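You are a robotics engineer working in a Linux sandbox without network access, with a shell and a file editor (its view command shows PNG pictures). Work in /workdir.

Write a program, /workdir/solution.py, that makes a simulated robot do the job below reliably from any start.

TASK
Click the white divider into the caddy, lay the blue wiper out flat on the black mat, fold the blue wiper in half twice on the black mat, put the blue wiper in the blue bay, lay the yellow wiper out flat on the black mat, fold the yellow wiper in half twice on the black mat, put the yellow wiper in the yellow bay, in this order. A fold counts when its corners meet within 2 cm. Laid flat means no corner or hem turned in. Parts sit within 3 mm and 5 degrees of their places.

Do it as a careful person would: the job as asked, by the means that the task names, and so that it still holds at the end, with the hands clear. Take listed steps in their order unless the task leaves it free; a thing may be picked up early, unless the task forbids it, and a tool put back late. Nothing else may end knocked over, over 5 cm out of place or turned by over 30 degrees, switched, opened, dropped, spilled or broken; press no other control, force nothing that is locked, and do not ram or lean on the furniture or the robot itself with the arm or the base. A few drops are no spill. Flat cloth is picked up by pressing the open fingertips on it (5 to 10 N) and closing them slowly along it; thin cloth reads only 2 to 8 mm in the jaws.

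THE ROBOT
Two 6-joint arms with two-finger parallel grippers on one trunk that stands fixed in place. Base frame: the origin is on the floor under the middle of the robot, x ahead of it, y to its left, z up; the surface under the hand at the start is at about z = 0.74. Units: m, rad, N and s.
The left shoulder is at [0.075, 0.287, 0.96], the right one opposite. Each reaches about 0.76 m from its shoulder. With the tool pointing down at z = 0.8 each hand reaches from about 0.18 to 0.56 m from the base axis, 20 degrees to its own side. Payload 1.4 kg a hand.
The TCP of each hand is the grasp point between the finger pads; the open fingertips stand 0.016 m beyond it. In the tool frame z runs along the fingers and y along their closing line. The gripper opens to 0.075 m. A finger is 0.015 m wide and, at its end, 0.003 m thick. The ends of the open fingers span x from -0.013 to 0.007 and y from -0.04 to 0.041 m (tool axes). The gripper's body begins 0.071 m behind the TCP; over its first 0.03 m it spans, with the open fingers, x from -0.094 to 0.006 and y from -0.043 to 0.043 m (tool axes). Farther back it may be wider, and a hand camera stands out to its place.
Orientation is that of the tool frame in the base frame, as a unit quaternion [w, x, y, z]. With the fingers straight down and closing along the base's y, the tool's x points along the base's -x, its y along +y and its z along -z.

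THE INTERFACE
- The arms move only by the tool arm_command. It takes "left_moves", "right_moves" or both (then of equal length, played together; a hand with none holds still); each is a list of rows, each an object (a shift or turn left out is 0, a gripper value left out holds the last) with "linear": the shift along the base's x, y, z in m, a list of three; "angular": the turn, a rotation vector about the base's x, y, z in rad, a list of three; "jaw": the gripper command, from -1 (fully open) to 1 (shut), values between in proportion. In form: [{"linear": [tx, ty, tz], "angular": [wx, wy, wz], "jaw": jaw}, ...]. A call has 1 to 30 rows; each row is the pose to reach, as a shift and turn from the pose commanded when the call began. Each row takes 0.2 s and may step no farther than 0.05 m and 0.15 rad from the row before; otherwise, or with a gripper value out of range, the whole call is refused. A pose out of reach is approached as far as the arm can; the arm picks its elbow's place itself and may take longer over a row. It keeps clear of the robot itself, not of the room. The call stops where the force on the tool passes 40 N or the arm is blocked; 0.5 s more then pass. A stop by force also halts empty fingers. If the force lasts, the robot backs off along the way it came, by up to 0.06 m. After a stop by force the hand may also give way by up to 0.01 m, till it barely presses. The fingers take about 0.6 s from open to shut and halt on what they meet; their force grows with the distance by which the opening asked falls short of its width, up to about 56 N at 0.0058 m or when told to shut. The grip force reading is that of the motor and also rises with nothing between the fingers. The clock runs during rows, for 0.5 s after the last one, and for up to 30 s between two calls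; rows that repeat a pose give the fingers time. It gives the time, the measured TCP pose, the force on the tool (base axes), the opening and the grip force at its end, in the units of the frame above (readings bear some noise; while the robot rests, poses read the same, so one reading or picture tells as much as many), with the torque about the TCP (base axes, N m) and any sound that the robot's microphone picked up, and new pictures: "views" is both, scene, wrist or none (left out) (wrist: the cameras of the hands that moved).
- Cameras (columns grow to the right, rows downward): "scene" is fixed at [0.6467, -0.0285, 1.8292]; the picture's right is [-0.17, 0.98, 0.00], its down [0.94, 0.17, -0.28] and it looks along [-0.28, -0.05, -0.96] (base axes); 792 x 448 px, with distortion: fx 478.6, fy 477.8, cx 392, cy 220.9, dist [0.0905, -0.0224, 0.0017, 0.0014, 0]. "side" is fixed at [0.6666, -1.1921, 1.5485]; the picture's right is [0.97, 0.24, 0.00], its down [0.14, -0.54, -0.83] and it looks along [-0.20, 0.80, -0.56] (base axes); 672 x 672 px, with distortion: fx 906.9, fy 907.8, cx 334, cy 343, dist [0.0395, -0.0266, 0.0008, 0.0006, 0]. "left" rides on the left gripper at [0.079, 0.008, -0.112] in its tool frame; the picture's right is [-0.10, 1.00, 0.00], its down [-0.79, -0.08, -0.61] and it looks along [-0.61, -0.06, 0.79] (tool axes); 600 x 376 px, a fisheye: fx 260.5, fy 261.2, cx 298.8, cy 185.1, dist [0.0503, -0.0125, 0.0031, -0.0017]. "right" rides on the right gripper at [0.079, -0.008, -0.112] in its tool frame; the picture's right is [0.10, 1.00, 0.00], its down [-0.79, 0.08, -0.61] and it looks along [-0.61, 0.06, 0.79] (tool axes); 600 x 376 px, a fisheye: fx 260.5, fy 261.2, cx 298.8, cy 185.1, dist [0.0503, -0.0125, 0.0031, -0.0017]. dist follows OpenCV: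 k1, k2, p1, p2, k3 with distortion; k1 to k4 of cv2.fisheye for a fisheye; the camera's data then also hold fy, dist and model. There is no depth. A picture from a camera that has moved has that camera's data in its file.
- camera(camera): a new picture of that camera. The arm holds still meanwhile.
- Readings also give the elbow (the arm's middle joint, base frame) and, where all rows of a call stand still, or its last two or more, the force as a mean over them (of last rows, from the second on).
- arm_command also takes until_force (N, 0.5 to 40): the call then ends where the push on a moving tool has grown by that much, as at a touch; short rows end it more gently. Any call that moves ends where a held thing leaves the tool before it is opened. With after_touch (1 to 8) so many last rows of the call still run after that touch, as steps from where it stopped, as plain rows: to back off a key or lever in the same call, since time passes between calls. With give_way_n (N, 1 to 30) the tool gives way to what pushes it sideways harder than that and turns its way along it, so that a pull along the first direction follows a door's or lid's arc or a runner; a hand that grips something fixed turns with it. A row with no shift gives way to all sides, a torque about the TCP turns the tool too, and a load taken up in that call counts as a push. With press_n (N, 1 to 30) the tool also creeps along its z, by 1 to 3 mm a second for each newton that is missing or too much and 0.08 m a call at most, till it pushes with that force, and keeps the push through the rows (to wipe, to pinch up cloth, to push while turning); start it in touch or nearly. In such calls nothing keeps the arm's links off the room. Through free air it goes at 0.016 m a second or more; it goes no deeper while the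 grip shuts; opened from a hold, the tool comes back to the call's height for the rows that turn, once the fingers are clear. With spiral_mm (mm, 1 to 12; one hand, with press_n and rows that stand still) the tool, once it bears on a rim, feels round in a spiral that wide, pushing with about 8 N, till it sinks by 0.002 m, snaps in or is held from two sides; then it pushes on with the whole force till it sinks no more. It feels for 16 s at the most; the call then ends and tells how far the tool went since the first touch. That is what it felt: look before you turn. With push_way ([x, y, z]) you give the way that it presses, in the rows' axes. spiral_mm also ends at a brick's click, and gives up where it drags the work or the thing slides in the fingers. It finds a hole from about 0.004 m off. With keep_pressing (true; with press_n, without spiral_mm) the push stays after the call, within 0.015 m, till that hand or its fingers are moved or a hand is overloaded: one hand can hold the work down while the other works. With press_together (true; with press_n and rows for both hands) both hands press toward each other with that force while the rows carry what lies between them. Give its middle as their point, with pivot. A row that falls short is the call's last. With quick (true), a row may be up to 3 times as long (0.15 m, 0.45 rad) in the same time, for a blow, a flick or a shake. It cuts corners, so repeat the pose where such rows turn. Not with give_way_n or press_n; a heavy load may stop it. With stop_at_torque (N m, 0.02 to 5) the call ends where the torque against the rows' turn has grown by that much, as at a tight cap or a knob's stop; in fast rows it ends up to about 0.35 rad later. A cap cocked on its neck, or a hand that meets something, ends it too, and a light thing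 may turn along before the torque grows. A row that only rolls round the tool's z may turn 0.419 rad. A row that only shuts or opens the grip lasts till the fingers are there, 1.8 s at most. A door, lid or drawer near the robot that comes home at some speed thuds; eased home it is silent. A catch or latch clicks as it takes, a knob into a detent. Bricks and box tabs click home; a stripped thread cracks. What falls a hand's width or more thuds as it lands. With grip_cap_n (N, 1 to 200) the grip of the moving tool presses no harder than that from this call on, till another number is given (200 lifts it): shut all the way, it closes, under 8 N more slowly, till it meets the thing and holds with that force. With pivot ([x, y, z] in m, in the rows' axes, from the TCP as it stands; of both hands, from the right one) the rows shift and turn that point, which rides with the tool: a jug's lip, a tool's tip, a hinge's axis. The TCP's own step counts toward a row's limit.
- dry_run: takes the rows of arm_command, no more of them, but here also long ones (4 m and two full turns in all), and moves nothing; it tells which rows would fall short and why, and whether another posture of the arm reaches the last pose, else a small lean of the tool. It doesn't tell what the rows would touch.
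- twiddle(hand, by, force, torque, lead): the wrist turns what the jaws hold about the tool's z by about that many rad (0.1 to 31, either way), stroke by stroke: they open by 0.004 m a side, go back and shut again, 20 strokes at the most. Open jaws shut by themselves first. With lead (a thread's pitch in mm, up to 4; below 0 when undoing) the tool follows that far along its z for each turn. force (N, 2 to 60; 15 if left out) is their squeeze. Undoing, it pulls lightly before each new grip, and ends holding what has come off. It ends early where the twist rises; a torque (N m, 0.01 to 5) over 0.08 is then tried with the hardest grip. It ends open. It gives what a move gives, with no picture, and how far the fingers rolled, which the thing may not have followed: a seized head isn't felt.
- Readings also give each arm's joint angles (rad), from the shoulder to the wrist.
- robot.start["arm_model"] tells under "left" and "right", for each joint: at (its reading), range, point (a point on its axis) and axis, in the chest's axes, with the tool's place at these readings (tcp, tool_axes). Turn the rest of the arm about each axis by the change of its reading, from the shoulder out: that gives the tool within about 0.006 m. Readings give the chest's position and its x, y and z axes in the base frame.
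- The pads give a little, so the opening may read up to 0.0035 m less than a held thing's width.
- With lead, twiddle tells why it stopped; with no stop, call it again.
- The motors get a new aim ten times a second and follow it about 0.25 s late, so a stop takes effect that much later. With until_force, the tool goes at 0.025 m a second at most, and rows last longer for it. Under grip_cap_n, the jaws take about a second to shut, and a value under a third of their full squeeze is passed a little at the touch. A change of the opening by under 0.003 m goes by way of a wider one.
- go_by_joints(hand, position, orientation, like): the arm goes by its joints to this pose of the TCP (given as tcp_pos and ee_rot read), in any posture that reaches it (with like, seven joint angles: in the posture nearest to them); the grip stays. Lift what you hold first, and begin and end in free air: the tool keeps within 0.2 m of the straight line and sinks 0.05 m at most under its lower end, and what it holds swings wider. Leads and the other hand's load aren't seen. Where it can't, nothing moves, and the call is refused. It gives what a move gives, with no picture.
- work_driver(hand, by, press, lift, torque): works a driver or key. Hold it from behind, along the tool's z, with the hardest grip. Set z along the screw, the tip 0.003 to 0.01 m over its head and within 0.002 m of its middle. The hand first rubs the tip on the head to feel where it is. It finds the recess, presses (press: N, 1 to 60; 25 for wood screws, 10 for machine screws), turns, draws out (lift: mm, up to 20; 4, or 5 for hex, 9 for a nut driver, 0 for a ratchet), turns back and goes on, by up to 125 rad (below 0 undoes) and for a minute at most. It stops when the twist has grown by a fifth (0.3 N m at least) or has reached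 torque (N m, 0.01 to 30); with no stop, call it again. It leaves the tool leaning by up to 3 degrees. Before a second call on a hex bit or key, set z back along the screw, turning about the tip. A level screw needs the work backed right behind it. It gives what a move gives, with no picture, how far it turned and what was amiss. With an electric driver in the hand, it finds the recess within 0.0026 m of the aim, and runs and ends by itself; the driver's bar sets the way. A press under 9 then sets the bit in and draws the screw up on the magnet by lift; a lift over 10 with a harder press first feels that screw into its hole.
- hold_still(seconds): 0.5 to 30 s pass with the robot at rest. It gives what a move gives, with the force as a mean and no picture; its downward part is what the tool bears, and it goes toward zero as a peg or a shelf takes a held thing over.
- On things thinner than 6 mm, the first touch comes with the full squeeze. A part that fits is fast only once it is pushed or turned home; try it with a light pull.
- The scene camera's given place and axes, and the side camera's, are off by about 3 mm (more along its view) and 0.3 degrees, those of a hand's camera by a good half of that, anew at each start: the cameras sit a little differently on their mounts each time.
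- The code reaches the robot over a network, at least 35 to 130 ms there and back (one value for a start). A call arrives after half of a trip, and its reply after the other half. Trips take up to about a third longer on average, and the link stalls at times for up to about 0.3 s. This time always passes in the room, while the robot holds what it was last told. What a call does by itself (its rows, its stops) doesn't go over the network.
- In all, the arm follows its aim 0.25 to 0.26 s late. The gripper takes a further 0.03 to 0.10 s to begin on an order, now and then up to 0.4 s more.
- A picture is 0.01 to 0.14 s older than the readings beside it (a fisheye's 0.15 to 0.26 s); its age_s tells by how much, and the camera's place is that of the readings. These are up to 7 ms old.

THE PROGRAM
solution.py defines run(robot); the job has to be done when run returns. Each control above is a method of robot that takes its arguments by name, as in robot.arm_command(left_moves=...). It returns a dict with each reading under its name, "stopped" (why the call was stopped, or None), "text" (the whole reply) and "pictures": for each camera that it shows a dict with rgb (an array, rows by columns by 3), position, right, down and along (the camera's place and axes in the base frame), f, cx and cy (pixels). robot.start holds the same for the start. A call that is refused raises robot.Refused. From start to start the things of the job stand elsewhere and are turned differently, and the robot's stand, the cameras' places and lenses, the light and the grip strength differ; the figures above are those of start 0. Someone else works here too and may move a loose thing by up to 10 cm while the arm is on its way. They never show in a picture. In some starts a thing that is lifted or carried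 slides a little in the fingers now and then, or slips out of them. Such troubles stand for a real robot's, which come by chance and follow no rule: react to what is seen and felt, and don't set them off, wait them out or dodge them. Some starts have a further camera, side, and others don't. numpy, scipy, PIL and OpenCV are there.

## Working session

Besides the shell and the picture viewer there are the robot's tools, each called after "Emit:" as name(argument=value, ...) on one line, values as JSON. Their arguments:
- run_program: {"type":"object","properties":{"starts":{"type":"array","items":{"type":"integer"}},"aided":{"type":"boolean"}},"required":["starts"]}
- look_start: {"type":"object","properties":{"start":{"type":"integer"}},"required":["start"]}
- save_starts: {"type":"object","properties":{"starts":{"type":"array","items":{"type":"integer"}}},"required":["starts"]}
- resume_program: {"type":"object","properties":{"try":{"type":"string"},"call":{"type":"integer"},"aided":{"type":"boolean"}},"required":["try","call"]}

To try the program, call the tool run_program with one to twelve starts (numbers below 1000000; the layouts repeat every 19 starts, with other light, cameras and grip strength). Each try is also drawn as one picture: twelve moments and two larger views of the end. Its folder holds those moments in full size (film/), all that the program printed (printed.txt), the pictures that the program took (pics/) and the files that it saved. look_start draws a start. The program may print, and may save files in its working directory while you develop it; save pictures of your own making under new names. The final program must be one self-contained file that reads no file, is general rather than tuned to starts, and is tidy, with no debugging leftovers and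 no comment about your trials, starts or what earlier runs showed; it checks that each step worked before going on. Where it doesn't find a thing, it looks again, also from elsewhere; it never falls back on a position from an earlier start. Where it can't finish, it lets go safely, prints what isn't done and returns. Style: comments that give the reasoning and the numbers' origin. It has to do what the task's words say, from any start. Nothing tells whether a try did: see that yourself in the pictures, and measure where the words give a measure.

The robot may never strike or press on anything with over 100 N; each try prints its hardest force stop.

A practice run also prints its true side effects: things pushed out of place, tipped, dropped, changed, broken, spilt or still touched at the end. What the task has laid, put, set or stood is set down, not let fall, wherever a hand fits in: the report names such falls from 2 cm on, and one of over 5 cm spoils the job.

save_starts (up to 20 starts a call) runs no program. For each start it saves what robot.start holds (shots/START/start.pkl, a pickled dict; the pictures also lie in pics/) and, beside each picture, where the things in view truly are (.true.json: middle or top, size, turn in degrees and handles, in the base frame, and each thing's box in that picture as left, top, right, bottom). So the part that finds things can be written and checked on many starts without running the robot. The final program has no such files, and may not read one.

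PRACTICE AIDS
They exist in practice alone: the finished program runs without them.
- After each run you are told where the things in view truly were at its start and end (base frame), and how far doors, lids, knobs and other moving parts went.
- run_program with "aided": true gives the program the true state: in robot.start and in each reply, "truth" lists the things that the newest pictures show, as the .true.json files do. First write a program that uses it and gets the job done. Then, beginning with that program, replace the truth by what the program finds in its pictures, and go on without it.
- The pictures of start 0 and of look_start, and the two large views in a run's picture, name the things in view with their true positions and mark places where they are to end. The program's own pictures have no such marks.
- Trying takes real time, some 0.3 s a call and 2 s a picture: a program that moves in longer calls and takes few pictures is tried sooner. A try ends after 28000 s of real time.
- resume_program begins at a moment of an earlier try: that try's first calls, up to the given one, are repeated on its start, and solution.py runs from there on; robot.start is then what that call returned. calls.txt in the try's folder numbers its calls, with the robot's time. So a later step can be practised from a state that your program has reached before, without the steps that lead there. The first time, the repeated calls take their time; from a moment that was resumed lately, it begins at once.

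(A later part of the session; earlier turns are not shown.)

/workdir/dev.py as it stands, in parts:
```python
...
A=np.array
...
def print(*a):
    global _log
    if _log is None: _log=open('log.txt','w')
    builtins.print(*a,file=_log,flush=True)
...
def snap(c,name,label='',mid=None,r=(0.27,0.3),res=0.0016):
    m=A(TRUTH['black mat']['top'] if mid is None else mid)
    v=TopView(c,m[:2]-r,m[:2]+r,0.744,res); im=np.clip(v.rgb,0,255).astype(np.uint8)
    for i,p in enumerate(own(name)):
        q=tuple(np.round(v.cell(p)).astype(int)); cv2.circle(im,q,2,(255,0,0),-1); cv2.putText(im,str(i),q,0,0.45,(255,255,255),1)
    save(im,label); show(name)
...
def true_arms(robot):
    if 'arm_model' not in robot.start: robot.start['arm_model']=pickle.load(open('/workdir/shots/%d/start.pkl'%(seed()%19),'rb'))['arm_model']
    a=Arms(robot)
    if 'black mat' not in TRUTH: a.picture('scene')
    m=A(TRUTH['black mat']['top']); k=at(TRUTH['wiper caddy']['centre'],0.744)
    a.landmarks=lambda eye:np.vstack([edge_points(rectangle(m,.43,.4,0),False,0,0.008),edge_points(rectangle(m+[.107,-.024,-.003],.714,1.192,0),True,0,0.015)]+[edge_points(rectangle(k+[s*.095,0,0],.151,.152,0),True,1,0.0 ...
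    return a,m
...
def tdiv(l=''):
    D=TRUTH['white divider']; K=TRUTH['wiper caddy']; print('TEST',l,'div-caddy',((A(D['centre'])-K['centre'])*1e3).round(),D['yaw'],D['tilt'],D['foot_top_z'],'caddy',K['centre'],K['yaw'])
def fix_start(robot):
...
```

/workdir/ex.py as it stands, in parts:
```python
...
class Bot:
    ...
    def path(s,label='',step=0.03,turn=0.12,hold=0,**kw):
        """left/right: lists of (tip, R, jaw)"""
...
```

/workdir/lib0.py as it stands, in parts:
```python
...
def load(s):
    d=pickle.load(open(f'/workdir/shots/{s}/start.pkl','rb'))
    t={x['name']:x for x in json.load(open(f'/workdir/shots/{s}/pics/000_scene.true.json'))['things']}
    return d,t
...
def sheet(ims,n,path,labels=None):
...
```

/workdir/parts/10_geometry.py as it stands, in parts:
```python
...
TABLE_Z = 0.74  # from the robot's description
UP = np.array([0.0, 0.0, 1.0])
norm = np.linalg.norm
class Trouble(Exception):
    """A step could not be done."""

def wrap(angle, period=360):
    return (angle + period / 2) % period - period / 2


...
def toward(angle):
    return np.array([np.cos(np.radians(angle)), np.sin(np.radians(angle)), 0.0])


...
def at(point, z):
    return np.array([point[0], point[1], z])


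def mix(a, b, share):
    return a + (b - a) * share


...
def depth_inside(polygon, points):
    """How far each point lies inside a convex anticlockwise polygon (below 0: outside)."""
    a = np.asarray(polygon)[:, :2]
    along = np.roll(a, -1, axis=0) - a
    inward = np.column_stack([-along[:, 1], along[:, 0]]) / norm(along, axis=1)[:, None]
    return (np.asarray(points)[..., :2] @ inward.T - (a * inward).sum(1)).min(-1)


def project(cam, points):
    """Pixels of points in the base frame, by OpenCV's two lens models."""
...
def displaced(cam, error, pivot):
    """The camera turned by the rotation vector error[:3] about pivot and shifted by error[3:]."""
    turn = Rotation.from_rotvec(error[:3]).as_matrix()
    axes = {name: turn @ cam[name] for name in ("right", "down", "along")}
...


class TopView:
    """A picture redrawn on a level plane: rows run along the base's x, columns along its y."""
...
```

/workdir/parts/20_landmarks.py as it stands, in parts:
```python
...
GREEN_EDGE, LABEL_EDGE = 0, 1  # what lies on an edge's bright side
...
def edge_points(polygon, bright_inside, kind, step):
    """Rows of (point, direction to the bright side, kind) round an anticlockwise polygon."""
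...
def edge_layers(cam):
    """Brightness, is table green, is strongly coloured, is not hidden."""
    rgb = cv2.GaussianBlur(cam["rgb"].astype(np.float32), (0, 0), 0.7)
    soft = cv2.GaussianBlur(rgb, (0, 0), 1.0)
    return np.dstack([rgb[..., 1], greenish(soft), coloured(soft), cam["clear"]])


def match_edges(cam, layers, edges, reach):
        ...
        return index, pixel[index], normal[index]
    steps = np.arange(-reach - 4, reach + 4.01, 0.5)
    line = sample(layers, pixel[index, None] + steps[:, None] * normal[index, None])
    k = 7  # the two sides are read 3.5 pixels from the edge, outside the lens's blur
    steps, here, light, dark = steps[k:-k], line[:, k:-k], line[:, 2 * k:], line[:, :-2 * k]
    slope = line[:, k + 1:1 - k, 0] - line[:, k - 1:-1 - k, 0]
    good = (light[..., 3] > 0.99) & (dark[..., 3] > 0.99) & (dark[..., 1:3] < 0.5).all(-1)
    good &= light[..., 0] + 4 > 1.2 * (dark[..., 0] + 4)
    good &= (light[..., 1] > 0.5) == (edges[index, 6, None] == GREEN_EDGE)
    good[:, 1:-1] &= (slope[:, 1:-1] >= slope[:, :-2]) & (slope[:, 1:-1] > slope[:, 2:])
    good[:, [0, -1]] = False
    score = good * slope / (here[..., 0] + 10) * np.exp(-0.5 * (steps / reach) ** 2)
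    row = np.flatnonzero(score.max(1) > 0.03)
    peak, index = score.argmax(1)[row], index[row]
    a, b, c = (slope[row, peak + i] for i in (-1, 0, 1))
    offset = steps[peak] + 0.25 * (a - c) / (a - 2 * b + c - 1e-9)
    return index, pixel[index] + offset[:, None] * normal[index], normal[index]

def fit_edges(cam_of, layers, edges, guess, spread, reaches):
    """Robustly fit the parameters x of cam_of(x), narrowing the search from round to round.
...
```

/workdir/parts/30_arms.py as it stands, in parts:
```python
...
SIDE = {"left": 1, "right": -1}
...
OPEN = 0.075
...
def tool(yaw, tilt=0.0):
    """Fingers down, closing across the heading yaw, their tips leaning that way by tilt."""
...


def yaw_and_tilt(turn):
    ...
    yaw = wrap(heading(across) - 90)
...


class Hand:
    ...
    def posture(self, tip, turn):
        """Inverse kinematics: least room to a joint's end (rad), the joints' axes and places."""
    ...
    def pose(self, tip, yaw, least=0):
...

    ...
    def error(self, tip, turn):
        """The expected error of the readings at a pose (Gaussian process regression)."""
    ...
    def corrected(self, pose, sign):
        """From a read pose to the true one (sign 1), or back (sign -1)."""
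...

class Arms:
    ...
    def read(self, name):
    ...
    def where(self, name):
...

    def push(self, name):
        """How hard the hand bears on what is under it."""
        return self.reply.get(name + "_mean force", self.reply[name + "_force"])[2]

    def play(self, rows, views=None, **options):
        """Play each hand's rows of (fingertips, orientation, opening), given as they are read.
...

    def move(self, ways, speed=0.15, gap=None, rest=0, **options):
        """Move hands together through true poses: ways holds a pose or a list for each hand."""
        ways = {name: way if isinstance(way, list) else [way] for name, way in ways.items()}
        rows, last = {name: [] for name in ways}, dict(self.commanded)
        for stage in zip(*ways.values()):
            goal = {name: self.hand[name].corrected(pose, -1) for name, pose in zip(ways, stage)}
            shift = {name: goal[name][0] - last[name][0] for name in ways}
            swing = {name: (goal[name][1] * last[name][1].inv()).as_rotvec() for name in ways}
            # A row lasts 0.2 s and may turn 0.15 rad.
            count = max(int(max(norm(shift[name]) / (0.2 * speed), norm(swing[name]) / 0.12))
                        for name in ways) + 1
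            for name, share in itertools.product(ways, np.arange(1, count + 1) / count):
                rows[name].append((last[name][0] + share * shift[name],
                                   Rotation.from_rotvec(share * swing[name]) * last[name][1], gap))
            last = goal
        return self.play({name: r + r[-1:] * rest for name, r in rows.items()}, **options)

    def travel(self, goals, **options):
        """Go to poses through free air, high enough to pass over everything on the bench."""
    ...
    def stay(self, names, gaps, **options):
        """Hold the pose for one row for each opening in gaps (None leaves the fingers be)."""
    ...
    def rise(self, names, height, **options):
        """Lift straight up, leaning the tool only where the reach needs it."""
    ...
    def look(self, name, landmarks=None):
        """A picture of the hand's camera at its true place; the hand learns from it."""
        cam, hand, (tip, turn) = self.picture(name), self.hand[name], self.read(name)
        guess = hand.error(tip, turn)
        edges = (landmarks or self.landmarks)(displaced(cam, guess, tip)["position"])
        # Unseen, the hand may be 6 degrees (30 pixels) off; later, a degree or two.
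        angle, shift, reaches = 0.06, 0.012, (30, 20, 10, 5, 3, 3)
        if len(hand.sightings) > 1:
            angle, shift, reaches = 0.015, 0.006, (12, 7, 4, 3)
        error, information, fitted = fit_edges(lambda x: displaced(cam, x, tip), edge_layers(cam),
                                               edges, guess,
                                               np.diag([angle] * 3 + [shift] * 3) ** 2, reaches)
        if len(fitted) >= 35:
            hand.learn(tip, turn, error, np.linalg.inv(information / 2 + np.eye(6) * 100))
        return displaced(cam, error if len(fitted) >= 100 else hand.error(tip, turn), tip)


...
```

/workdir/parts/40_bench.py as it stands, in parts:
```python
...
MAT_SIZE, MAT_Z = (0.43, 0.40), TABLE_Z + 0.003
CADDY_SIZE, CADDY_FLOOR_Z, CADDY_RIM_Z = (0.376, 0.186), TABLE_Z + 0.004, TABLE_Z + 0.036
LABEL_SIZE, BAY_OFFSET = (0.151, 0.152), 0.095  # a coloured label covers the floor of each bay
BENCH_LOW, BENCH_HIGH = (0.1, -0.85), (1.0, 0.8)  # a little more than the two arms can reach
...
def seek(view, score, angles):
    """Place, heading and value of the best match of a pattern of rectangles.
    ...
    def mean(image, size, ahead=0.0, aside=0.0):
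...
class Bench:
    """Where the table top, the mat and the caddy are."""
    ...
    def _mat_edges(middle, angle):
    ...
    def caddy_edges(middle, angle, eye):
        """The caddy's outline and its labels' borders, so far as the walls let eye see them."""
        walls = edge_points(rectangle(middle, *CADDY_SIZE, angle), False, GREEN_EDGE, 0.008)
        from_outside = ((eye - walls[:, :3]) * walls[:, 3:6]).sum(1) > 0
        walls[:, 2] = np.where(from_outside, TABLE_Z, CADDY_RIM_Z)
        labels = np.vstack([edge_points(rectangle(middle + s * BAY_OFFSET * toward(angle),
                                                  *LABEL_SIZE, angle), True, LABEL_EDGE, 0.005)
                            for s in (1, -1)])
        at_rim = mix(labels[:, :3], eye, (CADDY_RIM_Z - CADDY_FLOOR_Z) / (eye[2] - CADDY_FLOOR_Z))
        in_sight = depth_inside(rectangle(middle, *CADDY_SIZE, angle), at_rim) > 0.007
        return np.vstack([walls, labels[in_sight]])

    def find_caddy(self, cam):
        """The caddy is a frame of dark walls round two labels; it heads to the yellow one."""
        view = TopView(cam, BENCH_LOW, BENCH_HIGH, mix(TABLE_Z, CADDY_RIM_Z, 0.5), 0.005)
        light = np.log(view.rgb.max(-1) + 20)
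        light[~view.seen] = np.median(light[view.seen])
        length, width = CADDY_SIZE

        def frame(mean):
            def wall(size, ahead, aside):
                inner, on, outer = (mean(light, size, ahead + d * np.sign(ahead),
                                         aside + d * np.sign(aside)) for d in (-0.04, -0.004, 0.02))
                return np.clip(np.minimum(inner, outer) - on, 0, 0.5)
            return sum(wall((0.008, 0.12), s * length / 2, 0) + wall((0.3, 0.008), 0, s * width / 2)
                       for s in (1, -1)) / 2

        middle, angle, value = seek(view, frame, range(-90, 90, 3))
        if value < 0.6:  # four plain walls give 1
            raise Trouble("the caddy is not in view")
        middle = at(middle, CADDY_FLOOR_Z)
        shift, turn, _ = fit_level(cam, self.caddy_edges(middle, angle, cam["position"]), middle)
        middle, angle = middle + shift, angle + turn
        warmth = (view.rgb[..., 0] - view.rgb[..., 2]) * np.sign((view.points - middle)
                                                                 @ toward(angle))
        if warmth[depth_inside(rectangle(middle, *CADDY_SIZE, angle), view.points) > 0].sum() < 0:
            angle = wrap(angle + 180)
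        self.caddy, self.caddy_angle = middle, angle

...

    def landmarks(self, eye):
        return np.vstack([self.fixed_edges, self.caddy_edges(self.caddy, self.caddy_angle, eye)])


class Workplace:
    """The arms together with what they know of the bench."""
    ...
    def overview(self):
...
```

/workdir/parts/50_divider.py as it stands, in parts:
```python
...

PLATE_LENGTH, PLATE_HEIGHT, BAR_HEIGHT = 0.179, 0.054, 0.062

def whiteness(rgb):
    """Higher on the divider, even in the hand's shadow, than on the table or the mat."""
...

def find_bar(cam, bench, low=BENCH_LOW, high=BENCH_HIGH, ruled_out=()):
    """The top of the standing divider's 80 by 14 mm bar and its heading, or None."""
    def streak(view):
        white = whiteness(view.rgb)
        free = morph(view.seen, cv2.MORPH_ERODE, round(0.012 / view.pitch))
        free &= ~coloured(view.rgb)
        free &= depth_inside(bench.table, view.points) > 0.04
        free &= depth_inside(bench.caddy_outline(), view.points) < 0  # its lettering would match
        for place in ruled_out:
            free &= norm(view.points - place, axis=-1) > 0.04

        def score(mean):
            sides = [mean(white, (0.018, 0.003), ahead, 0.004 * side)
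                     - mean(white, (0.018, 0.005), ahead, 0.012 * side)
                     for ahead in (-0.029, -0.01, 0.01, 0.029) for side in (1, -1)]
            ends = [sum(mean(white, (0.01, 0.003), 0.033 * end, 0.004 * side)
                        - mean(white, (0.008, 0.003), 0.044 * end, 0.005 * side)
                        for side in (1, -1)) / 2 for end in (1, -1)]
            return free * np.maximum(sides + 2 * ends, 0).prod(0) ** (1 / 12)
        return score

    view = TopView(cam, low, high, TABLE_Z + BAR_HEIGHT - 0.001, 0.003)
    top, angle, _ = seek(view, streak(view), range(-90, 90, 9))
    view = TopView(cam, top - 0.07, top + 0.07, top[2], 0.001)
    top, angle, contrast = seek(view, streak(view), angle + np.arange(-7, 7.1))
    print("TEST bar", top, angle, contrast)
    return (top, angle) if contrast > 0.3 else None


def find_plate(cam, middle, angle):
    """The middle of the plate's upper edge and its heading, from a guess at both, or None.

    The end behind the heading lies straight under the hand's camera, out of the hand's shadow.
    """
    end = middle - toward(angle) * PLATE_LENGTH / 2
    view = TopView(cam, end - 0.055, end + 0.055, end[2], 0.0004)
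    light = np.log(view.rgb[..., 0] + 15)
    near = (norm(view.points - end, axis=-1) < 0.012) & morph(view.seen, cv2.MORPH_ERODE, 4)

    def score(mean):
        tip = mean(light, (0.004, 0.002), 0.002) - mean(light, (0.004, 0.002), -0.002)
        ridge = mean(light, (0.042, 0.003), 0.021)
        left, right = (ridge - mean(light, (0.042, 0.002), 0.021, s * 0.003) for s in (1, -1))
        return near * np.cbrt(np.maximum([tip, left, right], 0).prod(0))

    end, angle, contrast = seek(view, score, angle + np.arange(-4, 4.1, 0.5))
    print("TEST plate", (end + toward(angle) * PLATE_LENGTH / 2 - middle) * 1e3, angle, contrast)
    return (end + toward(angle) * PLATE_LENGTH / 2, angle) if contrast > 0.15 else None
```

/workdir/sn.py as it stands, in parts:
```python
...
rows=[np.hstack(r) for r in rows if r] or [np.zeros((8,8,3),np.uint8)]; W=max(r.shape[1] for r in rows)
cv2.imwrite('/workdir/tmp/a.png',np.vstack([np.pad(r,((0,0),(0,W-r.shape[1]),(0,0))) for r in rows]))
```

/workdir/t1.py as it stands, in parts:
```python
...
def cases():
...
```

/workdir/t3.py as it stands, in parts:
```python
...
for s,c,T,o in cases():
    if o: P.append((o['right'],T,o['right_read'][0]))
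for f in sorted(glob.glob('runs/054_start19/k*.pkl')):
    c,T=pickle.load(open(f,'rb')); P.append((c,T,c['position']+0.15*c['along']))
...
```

```bash
cd /workdir; python3 - <<'E'
p='parts/40_bench.py'; s=open(p).read()
s=s.replace("(0.376, 0.186), TABLE_Z + 0.004,","(0.374, 0.184), TABLE_Z + 0.006,").replace("(0.151, 0.152), 0.095","(0.151, 0.151), 0.096")
open(p,'w').write(s)
p='parts/30_arms.py'; s=open(p).read()
s=s.replace("        return self.play({name: r + r[-1:] * rest","        if options.get(\"views\"):\n            rest = max(rest, 3)  # the arm and the picture are each a quarter of a second late\n        return self.play({name: r + r[-1:] * rest")
open(p,'w').write(s)
p='parts/50_divider.py'; s=open(p).read()
a=s.index("def find_plate")
s=s[:a]+'''def find_plate(cam, middle, angle, reach=0.012):
    """The middle of the divider's lower edge and its heading, from a guess at both, or None.

    The rear foot lies straight under the hand's camera, out of the hand's shadow. It tells the
    place along the plate; the plate's upper edge above it tells the place across, and the turn.
    """
    foot = middle - toward(angle) * FOOT_OFFSET
    low, high = (TopView(cam, foot - reach - 0.025, foot + reach + 0.025, foot[2] + z, 0.0004)
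                 for z in (0.002, PLATE_HEIGHT))
    white, light = whiteness(low.rgb), np.log(high.rgb[..., 0] + 15)

    def score(mean):
        lugs = [mean(white, (0.004, 0.005), 0.0055 * end, 0.009 * side)
                - mean(white, (0.004, 0.005), 0.0105 * end, 0.009 * side)
                for end in (1, -1) for side in (1, -1)]
        ridge = [mean(light, (0.016, 0.003), ahead) - mean(light, (0.016, 0.002), ahead, aside)
                 for ahead in (-0.008, 0.008) for aside in (-0.003, 0.003)]
        near = norm((low.points - foot)[..., :2], axis=-1) < reach
        return near * np.maximum(lugs + ridge, 0).prod(0) ** (1 / 8)

    foot, angle, contrast = seek(low, score, angle + np.arange(-6, 6.1, 1))
    print("TEST plate", (at(foot + toward(angle) * FOOT_OFFSET, middle[2]) - middle) * 1e3, angle, contrast)
    return (at(foot + toward(angle) * FOOT_OFFSET, middle[2]), angle) if contrast > 0.2 else None


'''
s=s.replace("PLATE_LENGTH, PLATE_HEIGHT, BAR_HEIGHT = 0.179, 0.054, 0.062","PLATE_HEIGHT, BAR_HEIGHT, FOOT_OFFSET = 0.054, 0.062, 0.062")
open(p,'w').write(s)
E
cat > t2.py <<'E'
from t1 import *
import dev; dev.print=lambda *a: print('%.2f'%a[-1],end=' ')
P=[(o['right'],T,o['right_read'][0],s) for s,c,T,o in cases() if o]
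for f in sorted(glob.glob('runs/054_start19/k*.pkl')):
    c,T=pickle.load(open(f,'rb')); P.append((c,T,c['position']+0.15*c['along'],f[-13:-4]))
for c,T,tip,s in P:
    m=A(T['black mat']['top']); k=at(T['wiper caddy']['centre'],CADDY_FLOOR_Z); D=T['white divider']
    E=np.vstack([Bench._mat_edges(m,0),Bench.caddy_edges(k,0,c['position'])])
    x,_,f=fit_edges(lambda x:displaced(c,x,tip),edge_layers(c),E,np.zeros(6),np.diag([0.06]*3+[0.012]*3)**2,(30,20,10,5,3,3)); c=displaced(c,x,tip)
    p=A(D['centre'])-0.031*UP; y=wrap(D['yaw']+45,180)-45; r=find_plate(c,p+[0.004,0.003,0],y+2)
    print(s,r and (((r[0]-p)[:2]*1e3).round(1),r[1]-y),end=' false:')
    for d in([0.03,0,0],[-0.03,0,0],[0,0.03,0],[0,-0.04,0]): find_plate(c,p+d,y)
    print()
E
python3 t2.py
```

```text
0.40 19 (array([ 6.5, -0.6]), 0.0) false:0.00 0.25 0.02 0.00 
0.39 20 (array([7.1, 0.6]), 0.0) false:0.00 0.00 0.06 0.22 
0.49 21 (array([ 6.7, -0.8]), -1.0) false:0.00 0.00 0.07 0.24 
0.54 22 (array([ 7. , -0.8]), -1.0) false:0.02 0.11 0.04 0.03 
0.55 23 (array([ 6.9, -0.2]), 0.0) false:0.04 0.16 0.03 0.07 
0.48 24 (array([7.1, 0.2]), 0.0) false:0.05 0.16 0.02 0.06 
0.49 25 (array([ 7.4, -1.2]), -1.0) false:0.03 0.00 0.03 0.11 
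0.49 26 (array([ 7.4, -0.8]), -1.0) false:0.00 0.00 0.04 0.12 
0.48 27 (array([ 7., -0.]), -1.0) false:0.05 0.23 0.08 0.13 
0.43 28 (array([ 7.3, -0.6]), 0.0) false:0.00 0.00 0.09 0.04 
0.48 29 (array([7.5, 1. ]), 0.0) false:0.00 0.00 0.10 0.00 
0.48 30 (array([7.4, 1.7]), 1.0) false:0.00 0.00 0.05 0.00 
0.44 001_hover (array([ 6.9, -0.6]), 0.0) false:0.00 0.00 0.00 0.00 
0.50 002_hover (array([ 6.9, -0.6]), 0.0) false:0.00 0.03 0.06 0.00 
0.58 k003_grip (array([7.4, 0.2]), 0.0) false:0.00 0.07 0.11 0.04 
0.58 k005_over (array([-6.6, -6. ]), -1.0) false:0.00 0.00 0.33 0.20 
0.54 k006_over (array([-6.4, -5.6]), 0.0) false:0.00 0.00 0.27 0.29 
0.55 k007_over (array([-5.8, -5.6]), -1.0) false:0.00 0.00 0.28 0.31 
0.53 9/k011_in (array([-3.8, -6.4]), -1.0) false:0.01 0.00 0.11 0.26 
0.40 k012_done (array([-3.8, -6.8]), -1.0) false:0.00 0.00 0.14 0.11 
```

```bash
cd /workdir; sed -i 's/0.054, 0.062, 0.062/0.054, 0.062, 0.055/' parts/50_divider.py; sed -i "s/end=' false:')/(x*[57,57,57,1e3,1e3,1e3]).round(1),end=' false:')/; s/^P=\[(o.*/P=[]/" t2.py; python3 t2.py
```

```text
0.44 001_hover (array([-0.3, -0.3]), 0.0) [-0.   0.3  0.3  8.8  4.   0.7] false:0.00 0.00 0.06 0.00 
0.50 002_hover (array([ 0.1, -0.3]), 0.0) [-0.   0.1  0.3  5.9  4.   1.1] false:0.12 0.00 0.08 0.00 
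0.58 k003_grip (array([0.2, 0.5]), 0.0) [-0.2 -0.4  0.5  5.1  4.4  1. ] false:0.00 0.00 0.11 0.00 
0.58 k005_over (array([-6.3,  0.8]), -1.0) [ 1.3 -3.2  0.5  1.3  0.4 -5.5] false:0.00 0.00 0.33 0.23 
0.53 k006_over (array([-6.5,  1.2]), 0.0) [ 1.3 -3.2  0.5  1.3  0.4 -5.8] false:0.00 0.00 0.27 0.33 
0.56 k007_over (array([-5.9,  1.2]), -1.0) [ 1.4 -3.2  0.5  1.2  0.4 -5.8] false:0.00 0.00 0.30 0.33 
0.53 9/k011_in (array([-3.5,  0.8]), -1.0) [0.6 0.  0.3 7.  3.2 2.9] false:0.00 0.00 0.17 0.31 
0.40 k012_done (array([-3.5, -0. ]), -1.0) [0.2 0.  0.2 7.1 3.1 3.1] false:0.00 0.00 0.18 0.11 
```

```bash
cd /workdir; cat > t4.py <<'E'
from t1 import *
ims=[]
for f in sorted(glob.glob('runs/054_start19/k*.pkl'))[5::2]:
    c,T=pickle.load(open(f,'rb')); tip=c['position']+0.15*c['along']
    m=A(T['black mat']['top']); k=at(T['wiper caddy']['centre'],CADDY_FLOOR_Z); D=T['white divider']
    E=np.vstack([Bench._mat_edges(m,0),Bench.caddy_edges(k,0,c['position'])])
    x,_,f=fit_edges(lambda x:displaced(c,x,tip),edge_layers(c),E,np.zeros(6),np.diag([0.06]*3+[0.012]*3)**2,(30,20,10,5,3,3)); c=displaced(c,x,tip); print(len(f),c['position'])
    im=cv2.resize(c['rgb'][:240,70:530],None,fx=2,fy=2,interpolation=cv2.INTER_CUBIC)
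    for i,p in enumerate(project(c,E[:,:3])): cv2.circle(im,tuple(((p-[70,0])*2+0.5).round().astype(int)),2,(0,255,0) if i in f else (255,0,0),-1)
    for p in project(c,[A(D['centre'])+[0,y,0.023] for y in np.arange(0.04,0.0901,0.01)]): cv2.circle(im,tuple(((p-[70,0])*2+0.5).round().astype(int)),2,(255,0,255),-1)
    ims.append(im)
lib0.sheet(ims,2,'tmp/a.png')
E
python3 t4.py
```

```text
188 [ 0.4319 -0.361   0.9495]
214 [ 0.4374 -0.3582  0.9393]
```

View /workdir/tmp/a.png

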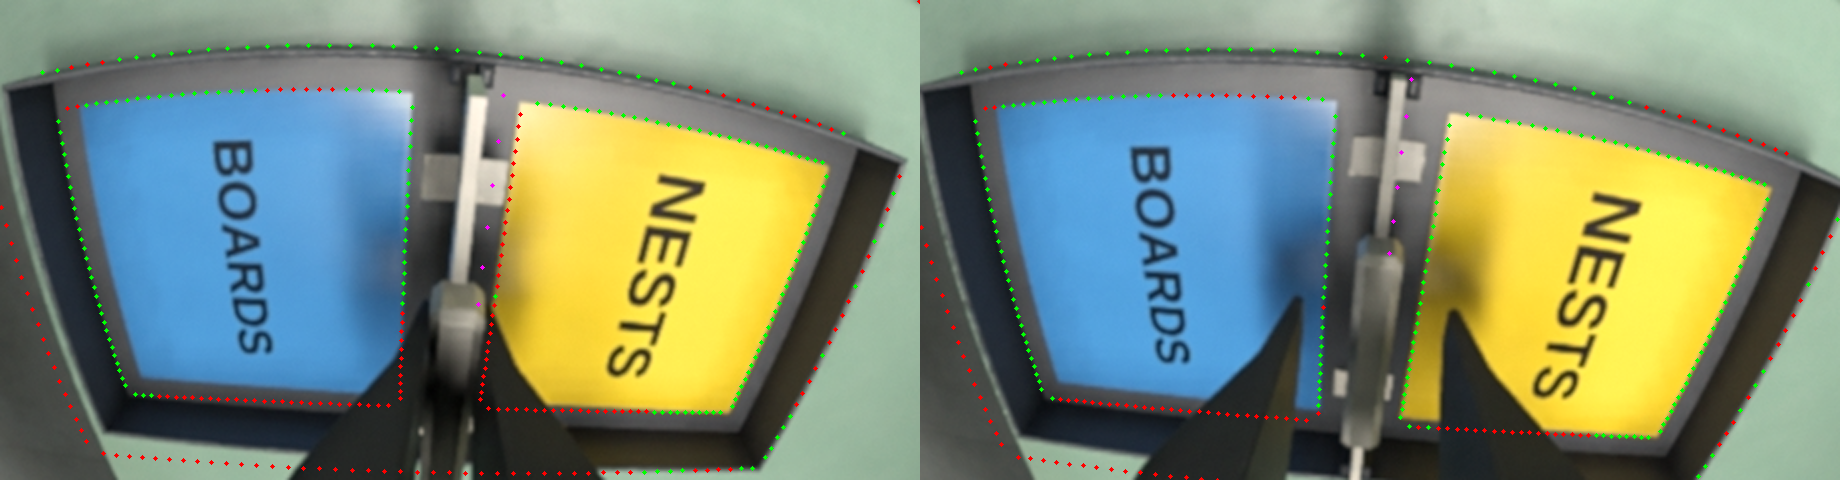

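```bash
cd /workdir; python3 - <<'E'
p='parts/20_landmarks.py'; s=open(p).read()
s=s.replace('''    good &= (light[..., 1] > 0.5) == (edges[index, 6, None] == GREEN_EDGE)
''','''    label = (light[..., 2] > 0.5) | (light[..., 0] > 200)  # coloured, or bleached by glare
    good &= np.where(edges[index, 6, None] == GREEN_EDGE, light[..., 1] > 0.5, label)
''').replace("np.dstack([rgb[..., 1], greenish","np.dstack([rgb.max(-1), greenish")
open(p,'w').write(s)
E
python3 t3.py | head -4; python3 t2.py; python3 t1.py | cut -c1-52 2>&1 | head -3
```

```text
23 23
mat rim foot labely inner outer rimz labelz px [ 0.49 -0.09  1.13  0.52  0.43  0.47  0.23  1.56 -0.18]
[(0, np.int64(1791), array([-0.2 , -0.  ,  0.23])), (1, np.int64(783), array([-0.46, -0.01,  0.69])), (2, np.int64(313), array([-0.31,  0.03,  0.42])), (3, np.int64(1836), array([-0.18,  0.01,  0.18])), (4, np.int64(1066), array([-0.21, -0.  ,  0.22])), (5, np.int64(511), array([-0.2, -0. ,  0.2]))]
[[-0.   0.1  0.1  0.3 -0.4  0.4]
0.44 001_hover (array([ 0.1, -0.3]), 0.0) [-0.1  0.3  0.3  9.   4.1  0.6] false:0.00 0.00 0.06 0.00 
0.49 002_hover (array([ 0.1, -0.3]), 0.0) [-0.1  0.   0.3  5.8  4.   0.9] false:0.12 0.00 0.08 0.00 
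0.58 k003_grip (array([0.2, 0.5]), 0.0) [-0.2 -0.4  0.5  5.1  4.4  0.9] false:0.00 0.00 0.11 0.00 
0.74 k005_over (array([-0.1, -0.4]), 0.0) [ 1.2 -0.4  0.3  5.7  1.8  2.7] false:0.00 0.00 0.34 0.20 
0.73 k006_over (array([-1.3,  0. ]), 0.0) [ 1.4 -0.4  0.3  5.6  1.4  2.5] false:0.00 0.00 0.28 0.28 
0.72 k007_over (array([-0.7, -0. ]), -1.0) [ 1.5 -0.3  0.3  5.6  1.4  2.7] false:0.00 0.00 0.33 0.29 
0.60 9/k011_in (array([-1.1, -0.4]), -1.0) [ 0.3  2.2 -0.1  8.8  4.5  9.5] false:0.00 0.00 0.21 0.25 
0.43 k012_done (array([-1.1, -0.4]), -1.0) [ 0.   2.6 -0.  10.6  4.5 10.7] false:0.00 0.00 0.18 0.00 Traceback (most recent call last):
  File "/workdir/t1.py", line 11, in <module>
    t0=time.time(); b=Bench(c); b.find_caddy(c); p,an,v=b.find_divider(c)
                                                        ^^^^^^^^^^^^^^
AttributeError: 'Bench' object has no attribute 'find_divider'
```

```bash
cd /workdir; python3 - <<'E'
p='parts/40_bench.py'; s=open(p).read()
s=s.replace("CADDY_SIZE, CADDY_FLOOR_Z, CADDY_RIM_Z = (0.374, 0.184), TABLE_Z + 0.006, TABLE_Z + 0.036","CADDY_SIZE, CADDY_FLOOR_Z, CADDY_RIM_Z = (0.374, 0.184), TABLE_Z + 0.004, TABLE_Z + 0.036")
s=s.replace("LABEL_SIZE, BAY_OFFSET = (0.151, 0.151), 0.096  # a coloured label covers the floor of each bay","LABEL_SIZE, LABEL_Z, BAY_OFFSET = (0.15, 0.15), TABLE_Z + 0.007, 0.096  # one on each bay's floor")
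s=s.replace('''        walls = edge_points(''','''        middle = at(middle, LABEL_Z)
        walls = edge_points(''').replace("(CADDY_RIM_Z - CADDY_FLOOR_Z) / (eye[2] - CADDY_FLOOR_Z)","(CADDY_RIM_Z - LABEL_Z) / (eye[2] - LABEL_Z)")
open(p,'w').write(s)
p='parts/30_arms.py'; s=open(p).read()
s=s.replace("        return displaced(cam, error if len(fitted) >= 100 else hand.error(tip, turn), tip)","        cam[\"located\"] = len(fitted) >= 100\n        return displaced(cam, error if cam[\"located\"] else hand.error(tip, turn), tip)")
open(p,'w').write(s)
p='parts/10_geometry.py'; s=open(p).read()
s=s.replace("def wrap(angle",'''def need(result, otherwise):
    """Pass a result on, or end the step where there is none."""
    if result is None or result is False or result is np.False_:
        raise Trouble(otherwise)
    return result


def wrap(angle''')
open(p,'w').write(s)
p='parts/50_divider.py'; s=open(p).read()
s=s.replace("if contrast > 0.2 else","if contrast > 0.27 else").replace("if contrast > 0.3 else","if contrast > 0.2 else")
s+='''class DividerStep:
    """The right hand stands the divider between the ribs in the middle of the caddy's sides."""

    GRIP_DEPTH = 0.016  # the pads cover the whole height of the bar
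    CARRY_HEIGHT = 0.056  # 20 mm over the caddy's rim
    GAP = 0.05

    def __init__(self, work):
        self.work, self.arms, self.bench = work, work.arms, work.bench
        self.hand = work.arms.hand["right"]
        self.ruled_out = []
        self.in_hand = self.level = None

    def run(self):
        for _ in range(6):
            try:
                self.pick_up(*self.locate())
                self.seat()
                self.let_go()
                return self.check()
            except Trouble as trouble:
                print(f"Divider: {trouble}; starting over.")
                self.put_aside()
        raise Trouble("the divider is not clicked in")

    def locate(self):
        """The middle of the divider's foot and its heading, as seen from close above."""
        self.bench.find_caddy(self.work.overview())
        for cam in self.work.viewpoints("right"):
            found = find_bar(cam, self.bench, self.ruled_out)
            if found:
                break
        top, angle = need(found, "it is nowhere to be seen standing")
        bearing = self.hand.bearing(top)
        found = at(top, self.bench.ground(top)), bearing + wrap(angle - bearing, 180)
        self.ruled_out = self.ruled_out[-1:] + [top]
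        for height in (0.05, 0.012):
            over = self.hand.pose(found[0] + (BAR_HEIGHT + height) * UP, found[1])
            need(self.arms.travel({"right": over}, gap=self.GAP, views="wrist"), "out of reach")
            found = need(find_plate(self.arms.look("right"), *found, 0.018), "it is not there")
        self.ruled_out = []
        return found

    def pick_up(self, foot, angle):
        arms, grip = self.arms, foot + (BAR_HEIGHT - self.GRIP_DEPTH) * UP
        turn = self.hand.pose(grip + self.CARRY_HEIGHT * UP, angle)[1]
        need(arms.move({"right": (grip, turn)}, speed=0.05, rest=1), "the hand was blocked")
        arms.stay(["right"], [0.03, 0.016, 0, 0, 0], views="wrist")
        found = find_plate(arms.look("right"), foot, angle)
        need(0.01 < arms.gap("right") < 0.017, "the fingers missed its bar")
        foot, angle = found or (foot, angle)
        tip, turn = arms.where("right")
        self.in_hand = turn.inv().apply(foot - tip)
        self.level = tool(0, yaw_and_tilt(turn)[1])
        arms.move({"right": (tip + self.CARRY_HEIGHT * UP, turn)}, speed=0.08, views="wrist")
        self.see_held(arms.look("right"))

    def held_foot(self):
        tip, turn = self.arms.where("right")
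        return tip + turn.apply(self.in_hand)

    def pose_for(self, foot, angle):
        turn = Rotation.from_euler("z", angle, degrees=True) * self.level
        return foot - turn.apply(self.in_hand), turn

    def see_held(self, cam):
        """Where the held divider's foot is. Askew by 5 degrees, it would show 4 mm aside."""
        need(self.arms.gap("right") > 0.01, "it slipped out")
        angle = yaw_and_tilt(self.arms.where("right")[1])[0]
        foot, _ = need(find_plate(cam, self.held_foot(), angle), "it has slid in the fingers")
        need(norm(foot - self.held_foot()) < 0.005, "it has slid in the fingers")
        return foot

    def seat(self):
        """Line it up by the caddy's own edges, feel for both slots, and press it home."""
        arms, bench = self.arms, self.bench
        goal = at(bench.caddy, CADDY_RIM_Z + 0.008)
        angle = max((wrap(bench.caddy_angle + s) for s in (90, -90)),
                    key=lambda a: self.hand.posture(*self.pose_for(goal, a))[0] - a / 1000)
        high = self.pose_for(at(goal, TABLE_Z + self.CARRY_HEIGHT), angle)
        for _ in range(3):
            need(arms.move({"right": high}, speed=0.1, views="wrist"), "the way was blocked")
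            for _ in range(4):
                cam = arms.look("right", bench.caddy_landmarks)
                need(cam["located"], "the caddy is not where it was")
                miss = goal - self.see_held(cam)
                if norm(miss[:2]) < 0.001 and abs(miss[2]) < 0.005:
                    break
                tip, turn = arms.commanded["right"]
                arms.glide({"right": (tip + miss, high[1] * arms.where("right")[1].inv() * turn)},
                           views="wrist")
            if self.press_home():
                return
        raise Trouble("it does not go into the slots")

    def press_home(self):
        arms, heard = self.arms, ""
        for rows, options in ((5, dict(press_n=4)), (10, dict(press_n=15, spiral_mm=5))):
            arms.stay(["right"], [None] * rows, **options)
            heard += arms.heard()
        if self.held_foot()[2] > CADDY_FLOOR_Z + 0.012 and not heard:
            return False  # still on the rim, where a harder push would only skew it
        arms.stay(["right"], [None] * 8, press_n=20)
        print("TEST depth", self.held_foot()[2] - CADDY_FLOOR_Z, heard, arms.heard())
        return "snap" in heard + arms.heard() or self.held_foot()[2] < CADDY_FLOOR_Z + 0.001

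    def let_go(self):
        """Take the push off first, or the hand would drop as its fingers open."""
        tip, turn = self.arms.commanded["right"]
        self.arms.play({"right": [(tip + 0.003 * UP, turn, gap)
                                  for gap in (None, None, 0.02, 0.04, 0.04)]})
        self.arms.rise(["right"], 0.045, speed=0.08, views="wrist")
        self.in_hand = None

    def check(self):
        cam = self.arms.look("right", self.bench.caddy_landmarks)
        angle = yaw_and_tilt(self.arms.where("right")[1])[0]
        foot, angle = need(find_plate(cam, self.bench.caddy, angle), "it is not in its slots")
        need(norm(foot - self.bench.caddy) < 0.005
             and abs(wrap(angle - self.bench.caddy_angle - 90, 180)) < 5, "it sits askew")

    def put_aside(self):
        """Stand a divider that is still in the hand on the mat, where nothing is in its way."""
        arms = self.arms
        if self.in_hand is not None and arms.gap("right") > 0.01:
            spot = at(mix(self.bench.mat, self.hand.base, 0.2), MAT_Z)
            arms.rise(["right"], TABLE_Z + 0.08 - self.held_foot()[2], speed=0.08, rest=1)
            arms.move({"right": [self.pose_for(spot + z * UP, 0) for z in (0.08, 0.025)]},
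                      speed=0.08)
            arms.stay(["right"], [None] * 15, press_n=5)  # this also rights it in the fingers
        if arms.gap("right") < 0.02:
            self.let_go()


'''
s=s.replace("def find_bar(cam, bench, low=BENCH_LOW, high=BENCH_HIGH, ruled_out=()):","def find_bar(cam, bench, ruled_out=()):").replace("TopView(cam, low, high, TABLE_Z + BAR","TopView(cam, BENCH_LOW, BENCH_HIGH, TABLE_Z + BAR")
open(p,'w').write(s)
p='parts/40_bench.py'; s=open(p).read()
s=s.replace('''    def landmarks(self, eye):
        return np.vstack([self.fixed_edges, self.caddy_edges(self.caddy, self.caddy_angle, eye)])''','''    def ground(self, point):
        return MAT_Z if depth_inside(self.mat_outline, point) > 0 else TABLE_Z

    def caddy_landmarks(self, eye):
        return self.caddy_edges(self.caddy, self.caddy_angle, eye)

    def landmarks(self, eye):
        return np.vstack([self.fixed_edges, self.caddy_landmarks(eye)])''')
s=s.rstrip()+'''

    def viewpoints(self, name):
        """Pictures in which to seek a thing: the scene camera's, then a hand's from high up."""
        yield self.overview()
        for yaw in (0, -45 * SIDE[name], 30 * SIDE[name]):
            tip = at(self.arms.hand[name].base + 0.3 * toward(yaw), TABLE_Z + 0.2)
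            self.arms.travel({name: (tip, tool(yaw))}, gap=OPEN, views="wrist")
            yield self.arms.look(name)


'''
open(p,'w').write(s)
p='parts/30_arms.py'; s=open(p).read()
a=s.index("    def move(self"); b=s.index("            shift = {name")
s=s[:a]+'''    def move(self, ways, **options):
        """Move hands together through true poses: ways holds a pose or a list for each hand."""
        return self.glide({name: [self.hand[name].corrected(pose, -1) for pose in listed(way)]
                           for name, way in ways.items()}, **options)

    def glide(self, ways, speed=0.15, gap=None, rest=0, **options):
        """The same for poses as they are read; rest rows at the end let the arm catch up."""
        rows, last = {name: [] for name in ways}, dict(self.commanded)
        for stage in zip(*map(listed, ways.values())):
            goal = dict(zip(ways, stage))
'''+s[b:]
s=s.replace('''    def push(self''','''    def heard(self):
        return self.reply["text"].partition("heard:")[2].partition("\\n")[0]

    def push(self''')
open(p,'w').write(s)
p='parts/10_geometry.py'; s=open(p).read()
s=s.replace("def wrap(angle",'''def listed(item):
    return item if isinstance(item, list) else [item]


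def wrap(angle''')
open(p,'w').write(s)
E
cat > solution.py <<'E'
import sys; sys.path.insert(0,'/workdir')
from dev import *
@guard
def run(robot):
    w=Workplace(robot); S=DividerStep(w); f=S.see_held
    def g(c): tdiv('held'); return f(c)
    S.see_held=g; S.run(); tdiv('END')
E
```

```text
(no output)
```

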